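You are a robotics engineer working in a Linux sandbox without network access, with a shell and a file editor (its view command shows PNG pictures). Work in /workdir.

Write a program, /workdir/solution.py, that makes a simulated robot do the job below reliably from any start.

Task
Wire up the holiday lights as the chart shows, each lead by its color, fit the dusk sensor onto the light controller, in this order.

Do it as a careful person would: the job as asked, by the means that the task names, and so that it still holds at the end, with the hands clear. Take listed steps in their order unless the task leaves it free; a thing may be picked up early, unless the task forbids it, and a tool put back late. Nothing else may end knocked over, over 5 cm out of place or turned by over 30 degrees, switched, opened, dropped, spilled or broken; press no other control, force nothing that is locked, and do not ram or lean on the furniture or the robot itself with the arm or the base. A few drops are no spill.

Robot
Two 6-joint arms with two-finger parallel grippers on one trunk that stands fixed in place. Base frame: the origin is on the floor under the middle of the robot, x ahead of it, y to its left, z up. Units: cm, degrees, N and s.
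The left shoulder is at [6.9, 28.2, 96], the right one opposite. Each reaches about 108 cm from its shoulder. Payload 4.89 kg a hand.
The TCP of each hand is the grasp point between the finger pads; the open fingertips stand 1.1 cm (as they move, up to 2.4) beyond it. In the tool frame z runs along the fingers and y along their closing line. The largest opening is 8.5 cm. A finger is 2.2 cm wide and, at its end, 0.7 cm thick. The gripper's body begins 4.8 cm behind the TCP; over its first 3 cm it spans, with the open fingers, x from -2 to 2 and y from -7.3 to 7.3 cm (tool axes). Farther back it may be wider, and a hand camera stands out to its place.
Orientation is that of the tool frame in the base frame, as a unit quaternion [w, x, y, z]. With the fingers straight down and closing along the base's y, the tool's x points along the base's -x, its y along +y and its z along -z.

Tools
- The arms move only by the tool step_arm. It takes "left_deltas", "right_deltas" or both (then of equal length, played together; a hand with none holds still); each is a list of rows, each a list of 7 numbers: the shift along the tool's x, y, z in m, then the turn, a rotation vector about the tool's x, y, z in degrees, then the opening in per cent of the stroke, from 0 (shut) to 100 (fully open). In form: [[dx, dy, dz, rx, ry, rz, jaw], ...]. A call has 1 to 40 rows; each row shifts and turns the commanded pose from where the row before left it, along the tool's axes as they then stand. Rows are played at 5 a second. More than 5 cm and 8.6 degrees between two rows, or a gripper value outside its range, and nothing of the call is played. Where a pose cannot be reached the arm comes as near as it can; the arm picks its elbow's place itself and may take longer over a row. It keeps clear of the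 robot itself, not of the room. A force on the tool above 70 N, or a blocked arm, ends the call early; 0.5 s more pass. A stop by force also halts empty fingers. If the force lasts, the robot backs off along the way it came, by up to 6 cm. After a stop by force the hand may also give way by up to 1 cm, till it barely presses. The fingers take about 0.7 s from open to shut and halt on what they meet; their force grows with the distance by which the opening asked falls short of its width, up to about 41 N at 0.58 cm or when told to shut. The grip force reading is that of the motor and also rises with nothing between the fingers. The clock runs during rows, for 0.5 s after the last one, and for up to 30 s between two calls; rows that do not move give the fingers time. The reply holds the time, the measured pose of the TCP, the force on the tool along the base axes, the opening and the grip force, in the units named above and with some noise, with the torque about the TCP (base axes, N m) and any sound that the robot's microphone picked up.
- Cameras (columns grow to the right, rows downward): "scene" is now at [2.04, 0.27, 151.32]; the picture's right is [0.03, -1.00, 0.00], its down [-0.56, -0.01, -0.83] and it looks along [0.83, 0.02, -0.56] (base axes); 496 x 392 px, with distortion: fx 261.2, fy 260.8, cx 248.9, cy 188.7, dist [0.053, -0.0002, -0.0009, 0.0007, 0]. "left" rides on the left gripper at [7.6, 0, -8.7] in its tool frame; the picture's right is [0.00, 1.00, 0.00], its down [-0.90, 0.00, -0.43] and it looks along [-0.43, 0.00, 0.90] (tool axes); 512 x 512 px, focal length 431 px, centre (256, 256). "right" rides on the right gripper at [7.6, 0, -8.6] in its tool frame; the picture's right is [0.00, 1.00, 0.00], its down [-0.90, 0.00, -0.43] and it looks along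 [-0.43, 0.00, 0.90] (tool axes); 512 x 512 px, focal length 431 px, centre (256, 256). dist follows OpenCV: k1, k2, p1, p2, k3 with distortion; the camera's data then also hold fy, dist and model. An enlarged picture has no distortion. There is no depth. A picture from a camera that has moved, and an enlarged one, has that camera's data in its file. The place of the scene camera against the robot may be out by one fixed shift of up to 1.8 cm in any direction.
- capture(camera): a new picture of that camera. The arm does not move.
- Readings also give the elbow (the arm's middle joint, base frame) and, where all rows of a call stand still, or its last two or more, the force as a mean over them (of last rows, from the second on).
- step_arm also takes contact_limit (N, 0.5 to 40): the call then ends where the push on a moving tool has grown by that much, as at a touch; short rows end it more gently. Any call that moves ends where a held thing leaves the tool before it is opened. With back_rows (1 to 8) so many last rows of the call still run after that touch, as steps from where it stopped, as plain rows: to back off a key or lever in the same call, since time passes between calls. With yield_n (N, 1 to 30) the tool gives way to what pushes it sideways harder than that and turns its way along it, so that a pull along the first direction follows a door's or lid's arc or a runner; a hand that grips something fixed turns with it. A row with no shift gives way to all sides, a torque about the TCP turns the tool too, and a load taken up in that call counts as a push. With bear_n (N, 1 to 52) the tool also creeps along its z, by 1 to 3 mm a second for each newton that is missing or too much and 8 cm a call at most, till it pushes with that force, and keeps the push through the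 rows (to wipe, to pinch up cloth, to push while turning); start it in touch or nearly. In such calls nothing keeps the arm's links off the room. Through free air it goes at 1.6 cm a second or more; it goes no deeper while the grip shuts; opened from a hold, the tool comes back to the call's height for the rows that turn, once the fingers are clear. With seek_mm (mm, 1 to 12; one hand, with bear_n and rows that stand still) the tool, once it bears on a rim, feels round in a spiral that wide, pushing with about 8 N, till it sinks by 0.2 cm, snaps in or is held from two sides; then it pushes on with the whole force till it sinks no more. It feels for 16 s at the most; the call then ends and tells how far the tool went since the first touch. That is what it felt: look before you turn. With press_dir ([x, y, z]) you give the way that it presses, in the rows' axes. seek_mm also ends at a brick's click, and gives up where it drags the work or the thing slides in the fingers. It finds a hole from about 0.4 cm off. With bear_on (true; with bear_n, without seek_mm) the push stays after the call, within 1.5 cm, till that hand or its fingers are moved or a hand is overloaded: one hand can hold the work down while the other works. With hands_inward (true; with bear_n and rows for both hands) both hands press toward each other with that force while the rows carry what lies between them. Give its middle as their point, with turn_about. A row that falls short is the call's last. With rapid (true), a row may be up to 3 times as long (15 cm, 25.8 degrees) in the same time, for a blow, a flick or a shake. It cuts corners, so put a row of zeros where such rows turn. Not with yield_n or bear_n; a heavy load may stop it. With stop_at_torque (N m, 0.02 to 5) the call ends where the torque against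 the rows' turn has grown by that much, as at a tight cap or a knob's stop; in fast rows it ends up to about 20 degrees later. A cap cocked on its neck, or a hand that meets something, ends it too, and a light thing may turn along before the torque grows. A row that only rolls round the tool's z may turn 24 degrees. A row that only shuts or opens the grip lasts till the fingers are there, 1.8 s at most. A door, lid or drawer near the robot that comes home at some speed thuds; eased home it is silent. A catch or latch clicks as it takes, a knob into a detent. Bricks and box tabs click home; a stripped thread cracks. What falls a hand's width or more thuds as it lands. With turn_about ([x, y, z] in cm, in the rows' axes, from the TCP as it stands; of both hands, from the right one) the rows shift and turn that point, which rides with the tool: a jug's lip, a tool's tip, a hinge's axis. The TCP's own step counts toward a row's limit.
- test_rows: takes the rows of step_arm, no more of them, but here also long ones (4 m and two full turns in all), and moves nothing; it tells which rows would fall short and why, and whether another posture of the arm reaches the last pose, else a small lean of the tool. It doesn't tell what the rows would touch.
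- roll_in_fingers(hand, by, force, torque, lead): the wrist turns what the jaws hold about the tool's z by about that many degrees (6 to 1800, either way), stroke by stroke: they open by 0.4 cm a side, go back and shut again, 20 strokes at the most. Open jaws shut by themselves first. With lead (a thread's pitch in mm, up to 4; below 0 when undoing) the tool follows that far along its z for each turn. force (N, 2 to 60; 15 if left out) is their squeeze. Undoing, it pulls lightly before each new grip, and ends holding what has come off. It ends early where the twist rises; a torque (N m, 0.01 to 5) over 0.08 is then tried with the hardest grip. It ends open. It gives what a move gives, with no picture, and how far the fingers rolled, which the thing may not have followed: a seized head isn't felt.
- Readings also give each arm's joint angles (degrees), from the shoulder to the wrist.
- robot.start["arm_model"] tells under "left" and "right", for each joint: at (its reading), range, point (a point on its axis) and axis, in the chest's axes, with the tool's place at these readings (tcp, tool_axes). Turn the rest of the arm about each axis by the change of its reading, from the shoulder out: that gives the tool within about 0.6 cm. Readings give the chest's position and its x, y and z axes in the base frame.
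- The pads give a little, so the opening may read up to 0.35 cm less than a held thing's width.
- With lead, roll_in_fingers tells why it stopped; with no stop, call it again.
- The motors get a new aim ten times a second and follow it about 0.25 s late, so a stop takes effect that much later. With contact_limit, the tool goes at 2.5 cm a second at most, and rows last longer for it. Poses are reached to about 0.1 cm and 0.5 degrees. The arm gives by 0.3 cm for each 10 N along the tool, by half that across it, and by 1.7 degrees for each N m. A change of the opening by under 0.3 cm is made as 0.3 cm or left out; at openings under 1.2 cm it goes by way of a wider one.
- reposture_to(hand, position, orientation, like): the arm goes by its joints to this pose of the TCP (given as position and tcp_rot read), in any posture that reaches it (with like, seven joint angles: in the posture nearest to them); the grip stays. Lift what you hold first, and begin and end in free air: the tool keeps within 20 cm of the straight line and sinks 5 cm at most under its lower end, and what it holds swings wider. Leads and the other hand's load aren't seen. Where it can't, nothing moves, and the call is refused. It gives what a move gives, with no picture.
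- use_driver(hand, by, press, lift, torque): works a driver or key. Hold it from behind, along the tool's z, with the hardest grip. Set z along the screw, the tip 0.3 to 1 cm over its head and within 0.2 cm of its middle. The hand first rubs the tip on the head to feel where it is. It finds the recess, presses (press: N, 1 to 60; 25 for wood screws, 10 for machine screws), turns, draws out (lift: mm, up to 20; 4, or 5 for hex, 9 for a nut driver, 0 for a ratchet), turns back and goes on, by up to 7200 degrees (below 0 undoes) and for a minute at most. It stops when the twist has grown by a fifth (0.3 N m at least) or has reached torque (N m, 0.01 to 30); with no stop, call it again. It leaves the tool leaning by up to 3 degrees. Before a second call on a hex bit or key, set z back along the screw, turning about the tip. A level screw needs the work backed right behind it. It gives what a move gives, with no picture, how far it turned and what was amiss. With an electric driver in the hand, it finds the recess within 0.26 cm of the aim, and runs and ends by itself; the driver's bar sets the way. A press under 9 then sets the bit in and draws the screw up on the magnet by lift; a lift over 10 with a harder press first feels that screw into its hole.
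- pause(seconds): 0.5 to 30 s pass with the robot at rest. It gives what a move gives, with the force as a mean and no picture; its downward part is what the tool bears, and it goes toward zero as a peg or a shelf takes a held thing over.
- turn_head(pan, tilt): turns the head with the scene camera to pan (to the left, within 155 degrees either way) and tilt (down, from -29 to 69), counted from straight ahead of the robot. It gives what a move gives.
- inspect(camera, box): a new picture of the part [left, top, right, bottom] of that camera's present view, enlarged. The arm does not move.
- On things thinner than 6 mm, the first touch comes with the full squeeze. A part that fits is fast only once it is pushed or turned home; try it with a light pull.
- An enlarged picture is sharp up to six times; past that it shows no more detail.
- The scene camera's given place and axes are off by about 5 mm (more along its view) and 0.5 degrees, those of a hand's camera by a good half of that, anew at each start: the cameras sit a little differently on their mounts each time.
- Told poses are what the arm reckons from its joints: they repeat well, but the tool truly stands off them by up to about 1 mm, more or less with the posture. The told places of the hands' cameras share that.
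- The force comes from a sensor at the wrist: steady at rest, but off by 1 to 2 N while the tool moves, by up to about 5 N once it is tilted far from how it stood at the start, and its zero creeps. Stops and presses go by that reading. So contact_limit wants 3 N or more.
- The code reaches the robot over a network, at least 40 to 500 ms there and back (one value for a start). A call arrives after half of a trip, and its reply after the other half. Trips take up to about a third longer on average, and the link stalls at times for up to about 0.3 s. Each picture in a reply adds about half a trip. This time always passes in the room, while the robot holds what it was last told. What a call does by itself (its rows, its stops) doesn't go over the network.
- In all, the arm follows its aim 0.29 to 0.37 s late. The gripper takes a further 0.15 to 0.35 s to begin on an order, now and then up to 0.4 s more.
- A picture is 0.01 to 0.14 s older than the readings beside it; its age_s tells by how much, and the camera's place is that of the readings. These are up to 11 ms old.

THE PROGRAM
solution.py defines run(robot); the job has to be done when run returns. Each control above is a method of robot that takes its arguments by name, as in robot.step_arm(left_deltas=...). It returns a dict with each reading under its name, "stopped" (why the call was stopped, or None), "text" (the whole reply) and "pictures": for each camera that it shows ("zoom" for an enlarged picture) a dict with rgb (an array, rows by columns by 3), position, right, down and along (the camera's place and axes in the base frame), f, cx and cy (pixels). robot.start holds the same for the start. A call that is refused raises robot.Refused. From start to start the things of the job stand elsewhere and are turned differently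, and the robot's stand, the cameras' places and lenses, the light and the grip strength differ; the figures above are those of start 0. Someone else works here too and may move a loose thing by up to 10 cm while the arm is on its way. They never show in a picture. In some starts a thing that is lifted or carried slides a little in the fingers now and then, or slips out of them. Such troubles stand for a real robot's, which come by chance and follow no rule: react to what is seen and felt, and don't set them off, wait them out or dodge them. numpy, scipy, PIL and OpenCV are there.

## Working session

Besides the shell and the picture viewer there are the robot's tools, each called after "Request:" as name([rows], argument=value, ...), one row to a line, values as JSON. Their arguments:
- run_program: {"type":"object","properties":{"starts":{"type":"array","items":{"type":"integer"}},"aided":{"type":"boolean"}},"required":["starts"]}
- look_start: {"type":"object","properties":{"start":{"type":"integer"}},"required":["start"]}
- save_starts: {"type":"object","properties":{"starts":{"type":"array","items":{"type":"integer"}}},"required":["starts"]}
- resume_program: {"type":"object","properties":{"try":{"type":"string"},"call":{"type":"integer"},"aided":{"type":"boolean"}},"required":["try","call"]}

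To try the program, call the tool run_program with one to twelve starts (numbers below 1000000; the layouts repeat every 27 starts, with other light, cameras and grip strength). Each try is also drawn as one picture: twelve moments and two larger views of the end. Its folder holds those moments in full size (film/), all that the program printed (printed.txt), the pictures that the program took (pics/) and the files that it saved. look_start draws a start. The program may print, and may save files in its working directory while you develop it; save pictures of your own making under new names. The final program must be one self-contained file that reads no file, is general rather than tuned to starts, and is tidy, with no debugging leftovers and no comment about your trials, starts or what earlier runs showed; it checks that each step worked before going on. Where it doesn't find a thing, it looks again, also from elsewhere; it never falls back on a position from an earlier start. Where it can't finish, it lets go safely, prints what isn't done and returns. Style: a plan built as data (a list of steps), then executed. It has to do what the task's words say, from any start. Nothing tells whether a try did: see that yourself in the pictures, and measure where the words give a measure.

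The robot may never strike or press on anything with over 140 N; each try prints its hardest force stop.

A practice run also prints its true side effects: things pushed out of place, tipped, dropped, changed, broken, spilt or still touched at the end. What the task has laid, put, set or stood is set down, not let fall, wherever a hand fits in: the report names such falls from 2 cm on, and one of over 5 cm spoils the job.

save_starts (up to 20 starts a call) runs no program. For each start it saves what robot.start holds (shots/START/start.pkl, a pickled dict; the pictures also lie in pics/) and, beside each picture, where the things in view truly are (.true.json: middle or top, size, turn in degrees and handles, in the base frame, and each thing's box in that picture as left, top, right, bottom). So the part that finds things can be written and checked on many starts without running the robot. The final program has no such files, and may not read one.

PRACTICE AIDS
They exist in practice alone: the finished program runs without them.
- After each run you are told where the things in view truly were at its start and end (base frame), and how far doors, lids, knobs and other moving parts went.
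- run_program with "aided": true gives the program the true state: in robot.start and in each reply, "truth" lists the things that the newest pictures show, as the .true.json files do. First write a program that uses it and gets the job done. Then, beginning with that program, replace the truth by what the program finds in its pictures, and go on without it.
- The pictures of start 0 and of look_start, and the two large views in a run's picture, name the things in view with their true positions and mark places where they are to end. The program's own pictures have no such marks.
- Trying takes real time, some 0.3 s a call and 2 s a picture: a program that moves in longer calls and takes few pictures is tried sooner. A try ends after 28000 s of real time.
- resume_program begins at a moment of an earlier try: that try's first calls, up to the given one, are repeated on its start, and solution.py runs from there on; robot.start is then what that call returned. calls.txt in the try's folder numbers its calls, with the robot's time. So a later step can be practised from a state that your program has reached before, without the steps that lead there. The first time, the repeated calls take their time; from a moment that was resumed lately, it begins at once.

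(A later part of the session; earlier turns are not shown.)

```bash
cd /workdir; cat src/d_arm.py src/e_cell.py
```

```text
# -------------------------------------------------------------------------------------------- arms

class Link:
    """The robot, with its newest readings and what it has heard."""

    def __init__(self, robot):
        self.robot = robot
        self.readings = robot.start
        self.heard = ""

    def call(self, tool, **arguments):
        try:
            reply = getattr(self.robot, tool)(**arguments)
        except self.robot.Refused as refusal:
            raise Setback(f"{tool} was refused: {refusal}") from refusal
        self.readings = {**self.readings, **reply}
        self.heard += str(reply.get("heard") or "")
        return reply


class Arm:
    """One arm, with the bench's pose and its camera's seat as that arm has measured them."""

    def __init__(self, link, name):
        self.link = link
        self.name = name
        self.side = 1 if name == "left" else -1
        self.bench = Pose()
        self.mount = Pose()
        self.opening = STROKE
        self.strain = np.zeros(3)  # how far the commanded pose has been driven past the measured one
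        self.tare = np.zeros(3)
        self.load = None  # the thing in the fingers, with its pose in the tool frame
        self.origin = None  # the pose in which that thing lay

    def read(self, what):
        return self.link.readings[f"{self.name}_{what}"]

    @property
    def pose(self):
        w, x, y, z = self.read("tcp_rot")
        return self.bench.inverse() @ Pose(self.read("position"), Rotation.from_quat([x, y, z, w]).as_matrix())

    @property
    def width(self):
        return self.read("grip_width")

    @property
    def force(self):
        return np.array(self.read("ft_force")) @ self.bench.R

    @property
    def rest(self):
        return self.bench.inverse() @ Pose([50, 50 * self.side, 106], attitude(0, 10))

    def posture(self, pose):
        """For a tool pose: the reach to spare, the last joint's angle, and the wrist as spheres."""
        shoulder = self.bench.local(SHOULDER * (1, self.side, 1))
        last = pose.backed(HAND_LENGTH).p
        span = max(np.linalg.norm((last - shoulder)[:2]), ARM_OFFSET)
        ahead, across, _ = turn(Z, bearing(last - shoulder) + self.side * np.degrees(np.arcsin(ARM_OFFSET / span))).T
        axis = unit(np.cross(pose.R[:, 2], across))
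        middle = last - WRIST_LENGTH * axis
        spare = ARM_LENGTH - np.hypot((middle - shoulder) @ ahead, (middle - shoulder)[2])
        centres = [(last + middle) / 2, middle - 2 * axis] + [middle + k * self.side * across for k in (0, 5, 10, 14, 18)]
        return spare, bearing(-axis @ pose.R), np.column_stack([centres, np.full(len(centres), WRIST_RADIUS)])

    def way(self, start, end, stride):
        """Poses from one pose to another, turning the way round that the last joint can go."""
        roll = self.posture(end)[1] - self.posture(start)[1]
        if abs(roll) < 100:
            return start.way_to(end, stride)
        stops = [start] + [Pose(start.p + k * (end.p - start.p), turn(Z, k * roll) @ start.R) for k in (1 / 3, 2 / 3)]
        return [pose for here, there in zip(stops, stops[1:] + [end]) for pose in here.way_to(there, stride)]

    def row(self, shift=(0, 0, 0), twist=(0, 0, 0)):
        return [float(v) for v in (*np.divide(shift, 100), *twist, 100 * self.opening / STROKE)]

    def play(self, rows, **options):
        """Play rows; True if they all ran."""
        for first in range(0, len(rows), 40):
            reply = self.link.call("step_arm", **{f"{self.name}_deltas": rows[first:first + 40]}, **options)
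            if reply["stopped"]:
                self.strain = np.zeros(3)
                self.link.call("pause", seconds=1.0)
            if self.load and self.width < 0.4 * self.load.width:
                lost, self.load = self.load, None
                raise Setback(f"the {lost} slipped out of the fingers")
            if reply["stopped"]:
                return False
        return True

    def go(self, *poses, stride=4.0, guard=None):
        """Move through poses, stopping at a push of the guard's size; True if it got there."""
        path = [self.pose.shifted(self.strain)]
        for pose in poses:
            path += self.way(path[-1], pose, stride)
        self.strain = np.zeros(3)
        moves = [here.inverse() @ there for here, there in itertools.pairwise(path)]
        rows = [self.row(move.p, move.twist()) for move in moves] + [self.row()]
        return self.play(rows, contact_limit=guard) if guard else self.play(rows)

    def grip(self, opening):
        self.opening = opening
        self.play([self.row()] * 4)

    def seek(self, direction, force, width):
        """Bear on a rim and feel round in a spiral till the tool sinks."""
        self.play([self.row()] * 3, bear_n=force, seek_mm=10 * width, press_dir=(direction @ self.pose.R).tolist())

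    def bear(self, direction, force, travel):
        """Creep one way, giving way to the sides, till the tool pushes with a force or something is heard.

        False if it goes the whole travel without that.
        """
        start, heard = self.pose.p, self.link.heard
        for _ in range(30):
            here, felt = self.pose, self.force - self.tare
            missing = force + felt @ direction
            if missing <= 0 or self.link.heard != heard:
                return True
            if np.linalg.norm(here.p - start) > travel:
                break
            aside = felt - felt @ direction * direction
            step = np.clip(missing / STIFFNESS, 0.05, 0.3) * direction + 0.4 * aside / STIFFNESS
            if not self.play([self.row(step @ here.R), self.row()]):
                return True
            self.strain += step - (self.pose.p - here.p)
        return False


# ---------------------------------------------------------------------------------------- workcell

class Workcell:
    """Both arms and what stands on the bench: moving, looking, taking and putting."""

    def __init__(self, robot):
        self.link = Link(robot)
        self.arms = [Arm(self.link, "left"), Arm(self.link, "right")]  # the one last at work comes first
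        self.sockets = {f"output {k}": place for k, place in enumerate(OUTPUTS, 1)}
        self.wired = {}
        self.chart = None
        self.edge = -TABLE_DEPTH
        self.housings = []
        self.fittings = []
        self.failed_grasps = []

    @property
    def solids(self):
        plugs = [Box(Pose(self.sockets[socket] - 2.2 * X), np.array([2.2, 0.7, 0.7])) for socket in self.wired]
        return self.housings + self.fittings + plugs + ([Box(self.chart, CHART_HALF)] if self.chart else [])

    # Moving

    def clearance(self, arm, poses, opening, load=None):
        """The least gap between the arm and the solids at these tool poses; -inf if it can't take them up."""
        hand = hand_spheres(opening)
        if load:
            hand = np.vstack([hand, [*load.pose.p, 0.65 * load.width]])
        spheres = []
        for pose in poses:
            spare, roll, wrist = arm.posture(pose)
            if spare < 0 or abs(roll) > ROLL_LIMIT:
                return -np.inf
            spheres += [wrist, np.column_stack([pose.place(hand[:, :3]), hand[:, 3]])]
        spheres = np.vstack(spheres)
        return min((box.distance(spheres[:, :3]) - spheres[:, 3]).min() for box in self.solids + [UNDER_TABLE])

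    def route(self, arm, goal, opening):
        """The shortest of a few ways to a goal that keeps well clear, or else the clearest."""
        def exits(pose):
            def raised(start, height):
                return start.shifted(max(height - start.p[2], 0) * Z)

            def in_front(start):
                return start.shifted(min(LANE - start.p[0], 0) * X)

            back = pose.backed(10)
            ways = [[pose], [pose, raised(pose, 18)], [pose, back], [pose, back, raised(back, 34)]]
            return ways + [way + [in_front(way[-1])] for way in ways] + [[pose, pose.backed(25)]]

        def length(way):
            return np.linalg.norm(np.diff([pose.p for pose in way], axis=0), axis=1).sum() + 0.1 * len(way)

        def gap(way):
            steps = [pose for here, there in itertools.pairwise(way) for pose in arm.way(here, there, 2.0)]
            return self.clearance(arm, steps[1:] or steps, opening, arm.load)

        wanted = min(2.0, *(max(self.clearance(arm, [pose], opening, arm.load), 0) for pose in (arm.pose, goal))) - 0.2
        best = (-np.inf, None)
        legs = itertools.product(exits(arm.pose), ([], [arm.rest]), exits(goal))
        for way in sorted((out + detour + back[::-1] for out, detour, back in legs), key=length):
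            best = max(best, (gap(way), way), key=lambda pair: pair[0])
            if best[0] >= wanted:
                break
        if best[0] < min(wanted, 0.2):
            raise Setback("there is no clear way for the arm")
        return best[1][1:]

    def travel(self, arm, goal, opening=None):
        """Bring an arm to a pose, with the other out of its way; gently, if it carries something."""
        self.arms.sort(key=lambda other: other is not arm)
        self.retire(self.arms[1])
        self.move(arm, goal, opening)

    def move(self, arm, goal, opening=None):
        if opening is not None and opening < arm.opening:
            arm.grip(opening)
        way = self.route(arm, goal, arm.width)
        if not (arm.go(*way, stride=2.0, guard=CARRY_GUARD) if arm.load else arm.go(*way)):
            raise Awkward(f"the {arm.name} arm was stopped on its way")
        if opening is not None and opening > arm.opening:
            arm.grip(opening)

    def retire(self, arm):
        if np.linalg.norm(arm.pose.p - arm.rest.p) > 2:
            self.move(arm, arm.rest)

    # Looking

    def look(self, arm):
        picture = self.link.call("capture", camera=arm.name)["pictures"][arm.name]
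        told = Pose(picture["position"], np.column_stack([picture[axis] for axis in ("right", "down", "along")]))
        tool = arm.pose
        fingers = [tool.place(sphere[:3] + corners(sphere[3] + 0.1)) for sphere in hand_spheres(arm.width)
                   if sphere[2] > -6 and sphere[3] <= 1]
        return View(picture["rgb"], arm.bench.inverse() @ told @ arm.mount, picture["f"],
                    np.array([picture["cx"], picture["cy"]]) - 0.5, fingers, self.solids, self.edge)

    def looks(self, aims):
        """Views, one by one, for those aims (point, distance, heading, pitch) that an arm can take up."""
        for point, distance, heading, pitch in aims:
            poses = [looking_at(point, distance, attitude(heading, pitch + more)) for more in (0, 8, 16)]
            for pose, arm in itertools.product(poses, self.arms):
                if arm.posture(pose)[0] > 2 and self.clearance(arm, [pose], STROKE) > 2:
                    self.travel(arm, pose, STROKE)
                    yield self.look(arm)
                    break

    def find(self, kind, colour, views):
        supports = self.housings + [POST_SHOULDER] if kind is Sensor else []
        return [thing for view in views for thing in kind.find(view, colour, supports)]

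    def find_again(self, thing, view):
        return [seen for seen in self.find(type(thing), thing.colour, [view])
                if np.linalg.norm(seen.pose.p - thing.pose.p) < thing.doubt]

    def look_closer(self, thing):
        """The clearest sighting of a doubtful thing from close by, as a list; empty if it isn't there."""
        sightings = []
        aims = [(thing.pose.p, distance, heading, pitch)
                for distance in (26, 40) for heading, pitch in ((0, -12), (40, 5), (-40, 5))]
        for view in itertools.islice(self.looks(aims), 2):
            sightings = distinct(sightings + self.find_again(thing, view))
            if sightings and sightings[0].misfit < thing.clear_misfit:
                break
        return sightings[:1]

    def look_round(self, plug):
        """Look at a plug from several sides, since its cable may hold it tilted."""
        heading, sightings = bearing(plug.pose.R[:, 0]), []
        for view in self.looks((plug.pose.p, 24, *way) for way in ((heading + 90, 15), (0, -20), (heading - 90, 15))):
            sightings += [(view.pose.p, seen) for seen in self.find_again(plug, view)[:1]]
        if len(sightings) < 2:
            return plug
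        clear = [(eye, seen) for eye, seen in sightings if seen.misfit < plug.clear_misfit]
        tilted = plug.triangulate(clear if len(clear) > 1 else sightings)
        return tilted if abs(elevation(tilted.pose.R[:, 0])) > 8 or tilted.pose.p[2] > plug.pose.p[2] + 0.3 else plug

    def search(self, kind, colour, near, count=1):
        """Look over the table, outward from a place, till so many things are found: those and the views."""
        rows = (-6, 14) if kind is Sensor else (-6,)
        places = [np.array([x, y, 0]) for x in rows for y in near[1] + np.arange(-112, 113, 28) if abs(y) < WORK_WIDTH]
        places.sort(key=lambda place: np.linalg.norm(place - near))
        aims = [(place, 44, 0, 8) for place in places] + [(place + (4, 14, 0), 36, 0, -8) for place in places]
        things, views = [], []
        for view in self.looks(aims):
            views.append(view)
            for seen in self.find(kind, colour, [view]):
                if len(things) < count and len(distinct(things + [seen])) > len(things):
                    things = distinct(things + ([seen] if seen.misfit < kind.clear_misfit else self.look_closer(seen)))
            if len(things) == count:
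                break
        return things, views

    def bare_spots(self, views, colours, ideal, room):
        """Places on the table with so much room from leads of these colours, roomy ones near an ideal first."""
        spots = lattice(np.arange(self.edge + 5, 14, 1.5), np.arange(-WORK_WIDTH, WORK_WIDTH + 1, 2.0), 0).reshape(-1, 3)
        rooms = np.max([view.room(spots, colours) for view in views], 0)
        order = np.argsort(np.linalg.norm(spots - ideal, axis=1) - 5 * np.minimum(rooms, room + 2))
        return spots[order][rooms[order] > room]

    # Taking and putting

    def can_grasp(self, arm, grasp, thing, margin=0.35, reach=0.3):
        """Whether an arm gets to a grasp with a margin from the solids, and with some reach to spare."""
        way = (grasp.backed(back) for back in np.linspace(0, HOVER, 5))
        return arm.posture(grasp)[0] > reach and self.clearance(arm, way, thing.opening) > margin

    def choose(self, thing, goals, firm=False, acceptable=lambda goal: True):
        """An arm and a grasp that take a thing and can hold it at one of the goals, with that goal."""
        ups = np.reshape([goal.R[2] for goal in goals], (-1, 3))
        refused = set()
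        for grasp in thing.grasps(firm):
            if any(grasp.is_near(failed, 0.7, 20) for failed in self.failed_grasps[-4:]):
                continue
            hold = thing.pose.inverse() @ grasp
            from_above = np.flatnonzero((ups @ hold.R[:, 2] < -0.64) & (np.abs(ups @ hold.R[:, 1]) < 0.15))
            for arm in self.arms:
                if len(from_above) and self.can_grasp(arm, grasp, thing):
                    for k in from_above:
                        if k not in refused and self.can_grasp(arm, goals[k] @ hold, thing, reach=2.0):
                            if acceptable(goals[k]):
                                return arm, grasp, goals[k]
                            refused.add(k)
        return None

    def within_reach(self, things):
        return [thing for thing in things if self.choose(thing, [thing.pose])]

    def take(self, thing, goals, **demands):
        """Go over a thing, look again from close by and pick it up: gives the arm and the goal it suits."""
        for _ in range(4):
            choice = self.choose(thing, goals, **demands)
            if not choice:
                self.failed_grasps.clear()
                raise Awkward(f"no grasp suits the {thing}")
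            arm, grasp, goal = choice
            self.travel(arm, grasp.backed(HOVER), thing.opening)
            sightings = self.find(type(thing), thing.colour, [self.look(arm)])
            if not sightings:
                raise Awkward(f"the {thing} is not seen from close by")
            before, seen = thing.pose, nearest(sightings, thing.pose.p)
            if not (thing.triangulated and seen.pose.is_near(before, 1.8, 180)):
                thing = seen
            grasp = thing.pose @ before.inverse() @ grasp
            if thing.pose.is_near(before, 1.2, 20) and self.can_grasp(arm, grasp, thing, margin=0.2, reach=0.1):
                self.pinch(arm, grasp, thing)
                return arm, goal
        raise Awkward(f"the {thing} is seen elsewhere each time")

    def pinch(self, arm, grasp, thing):
        """Lower the fingers round a thing, shut them and lift; a second time higher, to clear a cable."""
        for rise in (0.0, CABLE_WIDTH):
            arrived = rise or arm.go(grasp.backed(2.2), guard=TOUCH)
            if arrived and not arm.go(grasp.backed(rise), stride=0.2, guard=TOUCH):
                arm.go(arm.pose.backed(0.1))
            if grasp.local(arm.pose.p)[2] < -0.7:
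                break
            arm.grip(0)
            if thing.is_held_at(arm.width):
                held = arm.pose.inverse() @ thing.pose
                arm.origin = thing.pose
                arm.load = replace(thing, pose=Pose(held.p * (1, 0, 1), grasp.R.T @ thing.pose.R), level=0.0)
                if not arm.go(arm.pose.shifted(self.way_up(arm, grasp, thing)), guard=CARRY_GUARD):
                    self.failed_grasps.append(grasp)
                    raise Awkward(f"the {thing} is held back")
                return
            arm.grip(thing.opening)
        self.failed_grasps.append(grasp)
        raise Awkward(f"the fingers did not get hold of the {thing}")

    def way_up(self, arm, grasp, thing):
        """The shift that lifts a thing: back along the fingers, or more steeply where it would scrape a housing."""
        def gap(shift):
            steps = np.outer(np.linspace(0.25, 1, 4), shift)
            beside = min(box.distance(thing.pose.p + steps).min() for box in self.housings) - thing.width / 2
            return min(beside, self.clearance(arm, map(grasp.shifted, steps), thing.width), 0.5)

        slant = 0 if thing.level else grasp.R[:, 2] / grasp.R[2, 2] - Z
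        return max((thing.lift * (Z + k * slant) for k in (1, 0.7, 0.4, 0)), key=gap)

    def lay_down(self, arm, goal):
        """Carry the load to a resting pose on the table, set it down and let go."""
        tool = goal @ arm.load.pose.inverse()
        self.carry(arm, tool.shifted(arm.load.lift * Z))
        if arm.go(tool.shifted(1.2 * Z), guard=TOUCH):
            arm.go(tool, stride=0.2, guard=TOUCH)
        self.release(arm)

    def carry(self, arm, tool):
        """Bring the load to a tool pose; a lead goes by the lane, where its cable stays clear of the sockets."""
        if arm.load.colour in LEAD_COLOURS and abs(tool.p[1] - arm.pose.p[1]) > 3:
            for pose in (arm.pose, tool):
                if pose.p[0] > LANE + 1:
                    self.move(arm, Pose([LANE, pose.p[1], max(pose.p[2], arm.pose.p[2])], pose.R))
        self.move(arm, tool)

    def release(self, arm):
        if arm.strain.any():
            arm.go(arm.pose, stride=0.3)
        opening, arm.load = arm.load.opening, None
        arm.grip(opening)
        arm.go(arm.pose.backed(HOVER), stride=1.0)

    def enter(self, arm, seat):
        """Bring the load before its seat and feel for the way in, till it has gone in some way."""
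        fit = arm.load.fit
        tool = seat @ arm.load.pose.inverse()
        sideways = tool.R[:, 1] * np.sign(tool.R[1, 1])
        self.carry(arm, tool.shifted(-(fit.length + 2) * fit.inward))
        for a, b in fit.offsets:
            if not arm.load.is_held_at(arm.width):
                raise Setback(f"the {arm.load} has shifted in the fingers")
            mouth = tool.shifted(a * sideways + b * np.cross(fit.inward, sideways) - fit.length * fit.inward)
            arm.go(mouth.shifted(-0.8 * fit.inward), stride=0.3, guard=CARRY_GUARD)
            arm.tare, self.link.heard = arm.force, ""
            depths = (-0.3,) if fit.spiral else (-0.4, fit.length + 1)
            arm.go(*(mouth.shifted(depth * fit.inward) for depth in depths), stride=0.12, guard=fit.probe)
            if fit.spiral:
                arm.seek(fit.inward, fit.probe, fit.spiral)
            depth = (arm.pose.p - mouth.p) @ fit.inward
            if "snap" in self.link.heard or depth > fit.entry:
                return
            arm.go(arm.pose.shifted(-(depth + 0.8) * fit.inward), stride=0.3)
        raise Awkward(f"the {arm.load} did not find its way in")

    def push_home(self, arm):
        """Push the load on till it snaps in; True if it then stands a light pull."""
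        inward = arm.load.fit.inward
        if "snap" not in self.link.heard:
            arm.bear(inward, FIRM_PUSH, 0.9)
        if "snap" not in self.link.heard:
            return False
        return arm.bear(-inward, TEST_PULL, 0.5) and "pop" not in self.link.heard

    def press_down(self, top):
        """Press on a point with the shut fingertips; True if something snaps in."""
        for arm, pitch in itertools.product(self.arms, range(0, 41, 5)):
            high, low = (Pose(top + (fingertip(0) + rise) * Z, attitude(0, pitch)) for rise in (2.5, -0.4))
            if arm.posture(high)[0] > 1 and self.clearance(arm, [high, low], 0) > 0.5:
                self.travel(arm, high, 0)
                arm.tare, self.link.heard = arm.force, ""
                if not arm.go(low, stride=0.15, guard=TOUCH):
                    arm.bear(-Z, FIRM_PUSH, 1.0)
                arm.go(high, stride=0.4)
                return "snap" in self.link.heard
        return False

    def let_go(self, arm):
        """Leave a hand empty and raised. Its load goes back to where it lay, or else down on the spot."""
        with suppress(Setback):
            if arm.load:
                self.lay_down(arm, arm.origin)
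        with suppress(Setback):
            if arm.load:
                height = arm.pose.place(arm.load.pose.p)[2]
                arm.go(arm.pose.shifted(-height * Z), stride=0.25, guard=TOUCH)
                self.release(arm)
        with suppress(Setback):
            if arm.opening < Cable.opening:
                arm.grip(Plug.opening)
            if arm.pose.p[2] < HOVER:
                arm.go(arm.pose.backed(HOVER), stride=1.0)
```

```bash
cd /workdir; head -c 29000 src/f_job.py
```

```text
# --------------------------------------------------------------------------------------------- job

class Job(Workcell):
    """The steps of the job. Each looks afresh, so that it can be tried again after a setback."""

    def __init__(self, robot):
        super().__init__(robot)
        self.runs = {}  # for each lead's colour, the two sockets that the chart gives it
        self.whereabouts = {}
        self.wary = False  # whether the step in hand has met a setback

    def calibrate(self, name):
        """Find the controller with a hand's camera, and measure both from several sides."""
        arm = next(arm for arm in self.arms if arm.name == name)
        for y in (5, -15, 25):
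            if "controller" not in self.whereabouts:
                self.travel(arm, Pose([62, arm.side * y, 97], attitude(0, 30)))
                if found := find_outputs(self.look(arm)):
                    self.whereabouts["controller"] = found[1]
        if "controller" not in self.whereabouts:
            raise Setback("the controller is not seen")
        sightings = []
        for distance, heading, pitch, lean in CALIBRATION_VIEWS:
            middle = sightings[-1][2] if sightings else self.whereabouts.pop("controller")
            pose = looking_at(middle, distance, attitude(arm.side * heading, pitch, arm.side * lean))
            if arm.posture(pose)[0] < 1:
                continue
            self.travel(arm, pose)
            view = self.look(arm)
            if found := find_outputs(view):
                sightings.append((view, *found))
            elif not sightings:
                break
        if len(sightings) < len(CALIBRATION_VIEWS) - 1:
            raise Setback("the controller's sockets are not seen from enough sides")
        arm.mount, arm.bench = fit_calibration(sightings)
        self.whereabouts["controller"] = arm.bench.place(OUTPUTS[1])

    def survey(self):
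        """Find the lights and the table's edge, and note roughly where the leads lie."""
        self.housings, self.fittings = [CONTROLLER], list(CONTROLLER_FITTINGS)
        aims = [([-6, y, 0], 44, 0, 12) for y in (28, 0, -28)] + [([0, y, 4], 34, 0, 25) for y in range(-50, 51, 20)]
        views, lights = [], {}
        for view in self.looks(aims):
            views.append(view)
            lights = find_lights(view) | lights
            if len(views) >= 3 and len(lights) == len(LIGHTS):
                break
        else:
            raise Setback("not all lights are seen")
        self.sockets |= lights
        self.edge = np.median([find_edge(view) for view in views[:3]]) + 0.4
        for light, socket in lights.items():
            self.housings.append(LIGHT_BASE.shifted(socket[1] * Y))
            self.fittings += [box.shifted(socket[1] * Y) for box in [LIGHT_FLANGE, *ornament(light)]]
        views = [replace(view, solids=self.solids, edge=self.edge) for view in views]
        for colour in LEAD_COLOURS:
            points = lead_points(views, [colour])
            self.whereabouts[colour] = np.median(points, 0) if len(points) else np.zeros(3)

    def measure_socket(self, light):
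        """Place a light's socket exactly, from straight ahead."""
        for view in self.looks((self.sockets[light], distance, 0, pitch) for distance, pitch in ((22, 25), (28, 35))):
            if light in (found := find_lights(view)):
                self.sockets[light] = np.array([0, found[light][1], SOCKET_HEIGHT])
                return
        raise Setback(f"the {light}'s socket is not seen")

    def study_chart(self):
        """Find where the chart stands and read its rows."""
        self.chart = None
        aims = [([29, y, 19], 52, heading, 35) for y in (0, -10, 10) for heading in (0, -15, 15)]
        for view in self.looks(aims):
            if (chart := find_chart(replace(view, solids=self.housings))) and (rows := read_chart(view, chart)):
                self.chart = chart
                self.runs = {colour: (f"output {k}", light) for k, (colour, light) in enumerate(rows, 1)}
                return
        raise Setback("the chart can't be read")

    def clear_the_lane(self):
        """If the sensor lies where cables will be drawn, put it aside."""
        for _ in range(6):
            views = list(self.looks(([-4, y, 0], 44, 0, 8) for y in (-38, -8)))
            sensors = distinct(self.find(Sensor, "blue", views))
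            if not sensors:
                return
            self.whereabouts["blue"] = place = sensors[0].pose.p
            if place[0] > 0 and gap_between([place], lead_points(views, LEAD_COLOURS)) > 4:
                return
            self.set_aside(sensors[0])

    def set_aside(self, sensor):
        """Stand the sensor beyond the last light. Where no one grasp does that, turn it on the open table."""
        aside = np.array([6, min(socket[1] for socket in self.sockets.values()) - 18, 0])
        in_the_open = np.array([LANE - 1, aside[1] - 6, 0])
        views = list(self.looks([((aside + in_the_open) / 2, 44, 0, 8)]))

        def leads_on(pose):
            laid = replace(sensor, pose=pose, level=0.0)
            return rest == UPRIGHT or self.choose(laid, sensor.restings(pose.p * (1, 1, 0), 0, rest - 1))

        for ideal, rest in [(aside, UPRIGHT)] + [(in_the_open, rest) for rest in (UPRIGHT, LYING, UPSIDE_DOWN)]:
            spots = self.bare_spots(views, LEAD_COLOURS, ideal, 4.5)[:3]
            goals = [pose for spot in spots for pose in sensor.restings(spot, 0, rest)]
            if self.choose(sensor, goals, acceptable=leads_on):
                break
        arm, goal = self.take(sensor, goals, acceptable=leads_on)
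        self.whereabouts["blue"] = goal.p
        self.lay_down(arm, goal)

    def tethers(self, colour):
        """The sockets that a lead is plugged into."""
        return [self.sockets[socket] for socket in self.wired if self.wired[socket] == colour]

    def is_slack(self, colour, spot, tail=0.0):
        """Whether a lead easily gets to a spot with a tail of some length to spare."""
        return all(8 < np.linalg.norm(spot - tether) < LEAD_SPAN - tail for tether in self.tethers(colour))

    def loose_plugs(self, colour):
        """The loose plugs of a lead that a hand can get at, and the views that were taken to find them."""
        plugs, views = self.search(Plug, colour, self.whereabouts[colour], 2 - len(self.tethers(colour)))
        if plugs:
            self.whereabouts[colour] = np.mean([plug.pose.p for plug in plugs], 0)
        return self.within_reach(plugs), views

    def lay_along(self, plug, views, y):
        """Carry a plug along the lane, and lay it on bare table near a y."""
        side, ideal = np.sign(y - plug.pose.p[1]), np.array([LANE - 2, y, 0])
        views = views + list(self.looks([(np.clip(ideal, -58, 58), 44, 0, 8)]))
        spots = self.bare_spots(views, other_leads(plug.colour), ideal, 3.0)
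        arm, goal = self.take(plug, [pose for spot in spots[:10] for pose in plug.restings(spot, 75 * side)[:7]])
        self.lay_down(arm, goal)
        self.whereabouts[plug.colour] = goal.p - side * LEAD_LENGTH / 2 * Y

    def draw_out(self, colour):
        """If a lead touches others, draw it out sideways, so that it doesn't pull them into a heap later."""
        plugs, views = self.loose_plugs(colour)
        own, others = lead_points(views, [colour]), np.vstack([lead_points(views, other_leads(colour)), OUTPUTS[1]])
        if not plugs or not len(own) or len(plugs) == 2 and gap_between(own, others) > 2.5:
            return
        middle = (own[:, 1].min() + own[:, 1].max()) / 2
        side = np.sign(middle - np.mean(others[:, 1]))
        plug = max(plugs, key=lambda plug: (gap_between([plug.pose.p], others) > 3, side * plug.pose.p[1]))
        if WORK_WIDTH - side * middle > LEAD_LENGTH / 2 + 3:
            self.lay_along(plug, views, side * WORK_WIDTH)

    def unwind(self, caught, free, views):
        """Turn a lead end for end, its free plug first, which undoes a turn round another lead."""
        y = caught.pose.p[1]
        half = np.sign(free.pose.p[1] - y) * (LEAD_LENGTH / 2 + 3)
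        self.lay_along(free, views, y - half)
        plugs, views = self.loose_plugs(caught.colour)
        if len(plugs) == 2:
            self.lay_along(nearest(plugs, caught.pose.p), views, y + half)

    def tug(self, colour, views, end):
        """Drag one end of a lead a little way onto the open table, by the cable behind it."""
        stretches = self.within_reach(distinct(self.find(Cable, colour, views)))
        if not stretches:
            raise Setback(f"no stretch of the {colour} lead lies free")
        stretch = nearest(stretches, end)
        axis, tail = stretch.pose.R[:, 0], stretch.pose.p - end
        ideal = stretch.pose.p + 12 * np.sign(axis @ tail) * axis
        ideal[0] = np.clip(ideal[0], self.edge + 7, LANE + 4)
        views = views + list(self.looks([(ideal, 46, 0, 8)]))
        spots = [spot for spot in self.bare_spots(views, other_leads(colour), ideal, 2.0)
                 if np.linalg.norm(spot - stretch.pose.p) > 6 and self.is_slack(colour, spot, np.linalg.norm(tail))]
        goals = [pose for spot in spots[:20] for pose in stretch.restings(spot, bearing(axis))]
        self.lay_down(*self.take(stretch, goals))
        self.whereabouts[colour] = ideal

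    def free_up(self, colour, socket):
        """Change how the plug for a socket lies, where it is caught, out of sight or out of reach."""
        place, tethers = self.sockets[socket], self.tethers(colour)
        anchor = tethers[0] if tethers else place
        plugs, views = self.search(Plug, colour, self.whereabouts[colour], 2 - len(tethers))
        plugs.sort(key=lambda plug: np.linalg.norm(plug.pose.p - place))
        ends = [plug.pose.p for plug in plugs]
        ends += sorted(lead_points(views, [colour]), key=lambda point: -np.linalg.norm(point - anchor))
        if not ends:
            raise Setback(f"the {colour} lead is not seen")
        loose = lead_points(views, [other for other in other_leads(colour) if not self.tethers(other)])
        if len(plugs) == 2 and np.linalg.norm(ends[0] - ends[1]) > LEAD_SPAN and gap_between(loose, ends[:1]) < 5:
            self.unwind(*plugs, views)
        else:
            self.tug(colour, views, ends[0])

    def uncover(self, colour, socket):
        """If other leads lie near the plug for a socket, look at it from above, and free it where it is caught."""
        for _ in range(3):
            plugs, views = self.loose_plugs(colour)
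            if not plugs:
                return
            plug = nearest(plugs, self.sockets[socket])
            if gap_between(lead_points(views, other_leads(colour)), [plug.pose.p]) > 6:
                return
            above = self.looks([(plug.pose.p, 24, 0, -20)])
            if not any((self.find_again(plug, view) + [plug])[0].is_caught(view) for view in above):
                return
            self.free_up(colour, socket)

    def relay(self, plug, seat):
        """Move a plug that no one grasp can bring to its seat to a place on the table from where one can."""
        between_arms = self.arms[0].bench.local(np.zeros(3))[1]
        ideal = np.array([LANE - 4, np.clip(seat.p[1], between_arms - 10, between_arms + 10), 0])
        views = list(self.looks([(ideal, 46, 0, 8)]))
        spots = [spot for spot in self.bare_spots(views, other_leads(plug.colour), ideal, plug.opening / 2 + 1.2)
                 if self.is_slack(plug.colour, spot)]
        heading = 60 * np.sign(ideal[1] - plug.pose.p[1])
        arm, goal = self.take(plug, [pose for spot in spots[:60] for pose in plug.restings(spot, heading)],
                              acceptable=lambda pose: self.choose(replace(plug, pose=pose), [seat], firm=True))
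        self.whereabouts[plug.colour] = goal.p
        self.lay_down(arm, goal)

    def straighten(self, arm, tether, seat):
        """Carry a lead's second plug out till the cable is nearly straight, so that no loop stays before the sockets."""
        far = Pose(tether + (LANE, LEAD_SPAN * np.sign(seat.p[1] - tether[1]), 0)) @ arm.load.pose.inverse()
        if self.clearance(arm, [far], arm.width, arm.load) > 1:
            self.carry(arm, far)

    def connect(self, colour, socket):
        """Push the nearest loose plug of a lead into a socket."""
        seat = Pose(self.sockets[socket] - PLUG_HALF[0] * X)
        for _ in range(3):
            plugs, _ = self.loose_plugs(colour)
            if not plugs:
                raise Awkward(f"no {colour} plug lies within reach")
            plug = nearest(plugs, seat.p)
            if self.wary:
                plug = self.look_round(plug)
            if self.choose(plug, [seat], firm=True):
                break
            self.relay(plug, seat)
        else:
            raise Setback(f"no arm brings the {colour} plug to {socket}")
        arm, _ = self.take(plug, [seat], firm=True)
        for tether in self.tethers(colour):
            self.straighten(arm, tether, seat)
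        self.enter(arm, seat)
        if not self.push_home(arm):
            arm.go(arm.pose.shifted(-2.5 * X), stride=0.3)
            raise Awkward(f"the {colour} plug did not go home")
        self.wired[socket] = colour
        self.release(arm)

    def check_wiring(self):
        """Look at every socket, and connect again what has come out."""
        for socket, colour in sorted(self.wired.items(), key=lambda item: -self.sockets[item[0]][1]):
            if any(is_empty(view, self.sockets[socket]) for view in self.looks([(self.sockets[socket], 28, 0, 22)])):
                del self.wired[socket]
                self.whereabouts[colour] = self.sockets[socket]
        for colour, run in self.runs.items():
            for socket in run:
                if socket not in self.wired:
                    self.connect(colour, socket)

    def locate_sensor(self):
        sensors, _ = self.search(Sensor, "blue", self.whereabouts.get("blue", POST_SEAT - 20 * Y))
        if not sensors:
            raise Setback("the sensor is not seen")
        self.whereabouts["blue"] = sensors[0].pose.p
        return sensors[0]

    def put_on(self, sensor):
        """Bring the sensor onto its post and push; True if it is fast."""
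        seats = [Pose(SENSOR_SEAT, turn(Z, spin)) for spin in sorted(range(-165, 181, 15), key=abs)]
        for _ in range(5):
            if not sensor.on_post and self.choose(sensor, seats, firm=True):
                break
            self.set_aside(sensor)
            sensor = self.locate_sensor()
        arm, seat = self.take(sensor, seats, firm=True)
        self.enter(arm, seat)
        self.whereabouts["blue"] = SENSOR_SEAT
        fast = self.push_home(arm)
        self.release(arm)
        return fast or self.press_down(SENSOR_TOP)

    def fit_sensor(self):
        """Snap the sensor onto its post, and look that it sits there."""
        sensor = self.locate_sensor()
        if not (sensor.on_post and self.press_down(SENSOR_TOP) or self.put_on(sensor)):
            raise Setback("the sensor did not snap on")
        if not any(seen.on_post for seen in self.look_closer(Sensor("blue", Pose(SENSOR_SEAT)))):
            raise Setback("the sensor is not on its post")


# -------------------------------------------------------------------------------------------- plan

@dataclass
class Step:
    """An action of the job. Its remedy is for things that keep lying awkwardly; an optional step may be left out."""
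    title: str
    action: Callable
    arguments: tuple = ()
    tries: int = 3
    remedy: Callable | None = None
    optional: bool = False


PREPARATION = [
    *(Step(f"calibrate the {name} hand", Job.calibrate, (name,)) for name in ("left", "right")),
    Step("survey the bench", Job.survey),
    *(Step(f"measure the {light}'s socket", Job.measure_socket, (light,)) for light in ("star", "cane", "tree")),
    Step("read the chart", Job.study_chart),
]


def plan_from_chart(job):
    """The leads one by one, those that cross the fewest others first, and then the sensor."""
    spans = {colour: sorted(job.sockets[socket][1] for socket in run) for colour, run in job.runs.items()}

    def awkwardness(colour):
        low, high = spans[colour]
        return sum(a < high and low < b for a, b in spans.values()), high - low

    plan = [Step("put the sensor out of the way", Job.clear_the_lane, tries=5, optional=True)]
    for colour in sorted(job.runs, key=awkwardness):
        plan.append(Step(f"draw the {colour} lead free", Job.draw_out, (colour,), optional=True))
        for socket in job.runs[colour]:
            plan += [Step(f"uncover the {colour} plug for {socket}", Job.uncover, (colour, socket), optional=True),
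                     Step(f"plug the {colour} lead into {socket}", Job.connect, (colour, socket), 11, Job.free_up)]
    return plan + [Step("check the wiring", Job.check_wiring), Step("fit the dusk sensor", Job.fit_sensor, tries=8)]


def attempt(job, step):
    """Try a step till it works or its tries are used up; True if it worked."""
    awkward = 0
    for tried in range(step.tries):
        job.wary = tried > 0
        try:
            step.action(job, *step.arguments)
            return True
        except Setback as setback:
            print(f"{step.title}: {setback}")
            job.let_go(job.arms[0])
            awkward += isinstance(setback, Awkward)
            if step.remedy and awkward == 2:
                awkward = 0
                attempt(job, Step(step.title, step.remedy, step.arguments, tries=1))
    return False


def execute(job, plan):
    """Carry out steps in their order; gives the titles of those that are left undone."""
    for done, step in enumerate(plan):
        if not attempt(job, step) and not step.optional:
            return [left.title for left in plan[done:] if not left.optional]
    return []


def run(robot):
    job = Job(robot)
    if undone := execute(job, PREPARATION):
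        undone += ["wire the lights", "fit the dusk sensor"]
    else:
        undone = execute(job, plan_from_chart(job))
    for arm in job.arms:
        with suppress(Setback):
            job.retire(arm)
    print("Not done: " + "; ".join(undone) if undone else "Done.")
```

```bash
cd /workdir; tail -c +29001 src/f_job.py; cat mk.sh; cat dev/drops.py; cat dev/hook.py
```

```text
#!/bin/bash
cd /workdir; cat src/*.py > solution.py; [ "$1" = final ] || cat dev/hook.py >> solution.py; [ "$1" = stress ] && cat dev/stress.py >> solution.py; wc -l solution.py; python dev/smoke.py | tail -n 3 | cut -c1-150

# ---- dev: repeated sensor drops on the way to the post
_S = dict(rng=None, left=6, armed=False, policy=None)
def _rng():
    if _S['rng'] is None:
        _S['rng'] = np.random.default_rng(int(_J[0].link.robot.start['pictures']['scene']['rgb'].sum()))
        _S['policy'] = 'A' if _J[0].arms[0].bench.p[1] > 2.5 else 'B'
    return _S['rng']
_play = Arm.play
def _pl(self, rows, **o):
    if _S['armed'] and isinstance(self.load, Sensor):
        for n, row in enumerate(rows):
            _S['togo'] -= 100 * np.linalg.norm(row[:3])
            if _S['togo'] < 0:
                _S['armed'] = False; _S['left'] -= 1
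                load, self.load = self.load, None; self.opening = 5.0
                _play(self, rows[:n] + [r[:6] + [100 * 5.0 / STROKE] for r in rows[n:n + 1]] + [self.row()] * 3, **o)
                _log('SETBACK INJECT', _S['policy'], self.pose.p.round())
                self.grip(0); self.load = load
                return _play(self, [self.row()])
    return _play(self, rows, **o)
Arm.play = _pl
_carry = Workcell.carry
def _ca(self, arm, tool):
    if isinstance(arm.load, Sensor) and np.linalg.norm((tool.p - POST_SEAT)[:2]) < 3:
        _rng()
        if _S['left']: _S['armed'], _S['togo'] = True, _rng().uniform(5, 55 if _S['policy'] == 'A' else 70)
        if _S['policy'] == 'B' and abs(tool.p[1] - arm.pose.p[1]) > 15:
            for pose in (arm.pose, tool):
                if pose.p[0] > LANE + 1: self.move(arm, Pose([LANE + 2, pose.p[1], arm.pose.p[2]], pose.R))
    _carry(self, arm, tool); _S['armed'] = False
Workcell.carry = _ca
_pfc = plan_from_chart
def plan_from_chart(job):
    plan = _pfc(job); plan[-1].tries = 20; return plan


# ---- dev hooks
import pickle as _pk, time as _tm
np.set_printoptions(precision=2, suppress=True, linewidth=200)
_LOG = open('log.txt', 'w'); _J = []; _N = [0]
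def _log(*a):
    _print(f"[{_J[0].link.readings['time_s']:.0f}]" if _J else '', *a, file=_LOG, flush=True)
def _ps(p): return f"{p.p} hd{bearing(-p.R[:,0]):.0f} tilt{np.degrees(np.arccos(np.clip(-p.R[2,2],-1,1))):.0f}"
def _ts(t): return f"{t} {t.pose.p} hd{bearing(t.pose.R[:,0]):.0f} up{t.pose.R[2,2]:.0f} mis{t.misfit:.2f}"
def _wrap(cls, name, before=None, after=None):
    f = getattr(cls, name)
    def g(self, *a, **k):
        if before: before(self, *a, **k)
        r = f(self, *a, **k)
        if after: after(self, r, *a, **k)
        return r
    setattr(cls, name, g)
_wrap(Job, '__init__', after=lambda s, r, *a: _J.append(s))
def _after_call(s, r, tool, **k):
    if tool == 'step_arm':
        arm = next(a for a in _J[0].arms if a.name + '_deltas' in k)
        _log('    .', arm.name[0], len(k[arm.name + '_deltas']), _ps(arm.pose), 'F', arm.force.round(1), 'w', arm.width, r.get('heard') or '', ('STOP ' + r['stopped'][:170]) if r['stopped'] else '')
    elif r.get('heard'): _log('    . heard', r['heard'])
_wrap(Link, 'call', after=_after_call)
def _truth(arm):
    return [dict(t, c=arm.bench.local(np.array(t['centre']))) for t in (arm.link.readings.get('truth') or []) if 'centre' in t]
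def _after_look(s, v, arm):
    _N[0] += 1; _log('  look', _N[0], arm.name)
    _pk.dump(dict(rgb=v.rgb, p=v.pose.p, R=v.pose.R, f=v.f, centre=v.centre, fingers=v.fingers, solids=[b.corners(.25) for b in v.solids], edge=v.edge, truth=_truth(arm), tool=(arm.pose.p, arm.pose.R), width=arm.width, load=arm.load and (arm.load.colour, arm.load.pose.p, arm.load.pose.R)), open(f'v{_N[0]:03d}.pkl', 'wb'))
_wrap(Workcell, 'look', after=_after_look)
def _after_find(s, r, kind, colour, views):
    for t in r if kind is not Cable else []:
        T = [q for q in _truth(s.arms[0]) if ('plug' in q['name'] or 'sensor' in q['name']) and np.linalg.norm(q['c'] - t.pose.p) < 2]
        _log('   found', _ts(t), *[f"| true {q['c']} hd{(q['yaw']+270)%360-180:.0f} tilt{q['tilt']}" for q in T[:1]])
_wrap(Workcell, 'find', after=_after_find)
_wrap(Workcell, 'take', before=lambda s, t, *a, **k: _log(' take', _ts(t)), after=lambda s, r, *a, **k: _log(' took', r[0].name, 'hold', r[0].load.pose.p, 'goal', r[1].p, round(bearing(r[1].R[:, 0]))))
def _before_push(s, arm, seat, *a):
    _log(' push', seat.p)
    if 'truth' in s.link.readings:
        s.look(arm); e = arm.pose.place(arm.load.pose.p)
        _log('   INHAND', *[f"{q['name']} err {q['c']-e} tilt{q['tilt']} yaw{q['yaw']}" for q in _truth(arm) if np.linalg.norm(q['c'] - e) < 2.5])
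def _after_carry(s, r, arm, tool):
    if tool.p[2] > 8 or abs(tool.place(arm.load.pose.p)[2] - 3.8) < 0.05: _before_push(s, arm, tool @ arm.load.pose)
_wrap(Workcell, 'carry', after=_after_carry)
_wrap(Workcell, 'push_home', after=lambda s, r, arm: _log(' push_home', r, s.link.heard, (arm.force - arm.tare).round(1)))
_wrap(Workcell, 'press_down', after=lambda s, r, *a: _log(' press_down', r))
_wrap(Workcell, 'let_go', before=lambda s, a: _log(' let_go'))
_wrap(Setback, '__init__', before=lambda s, *a: _log('SETBACK', *a))
_ip = is_empty
def is_empty(v, s):
    r = _ip(v, s)
    if r: _log('NOT PLUGGED', s)
    return r
_ex = execute
def execute(job, plan):
    def wrapped(step):
        def f(*a):
            _log('STEP', step.title, f'cpu{_tm.process_time():.0f}'); return step.action(*a)
        return replace(step, action=f)
    return _ex(job, [wrapped(s) for s in plan])

_print = print
def print(*a):
    if str(a[0]).startswith(('Done', 'Not done')): _print(str(a[0])[:80])
    else: _log('PRINT', *a)
_run = run
def run(robot):
    try: _run(robot)
    except Exception as e:
        import traceback; _log('CRASH', traceback.format_exc()); _print('CRASH', repr(e)[:100])
_wrap(Job, 'tug', before=lambda s, c, v, *a: _log(' tug', c, *a))
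_wrap(Job, 'unwind', before=lambda s, *a: _log('SETBACK unwind'))
_wrap(Workcell, 'look_round', after=lambda s, r, *a: r.triangulated and _log('SETBACK tilted', r.pose.p, round(elevation(r.pose.R[:, 0]))))
```

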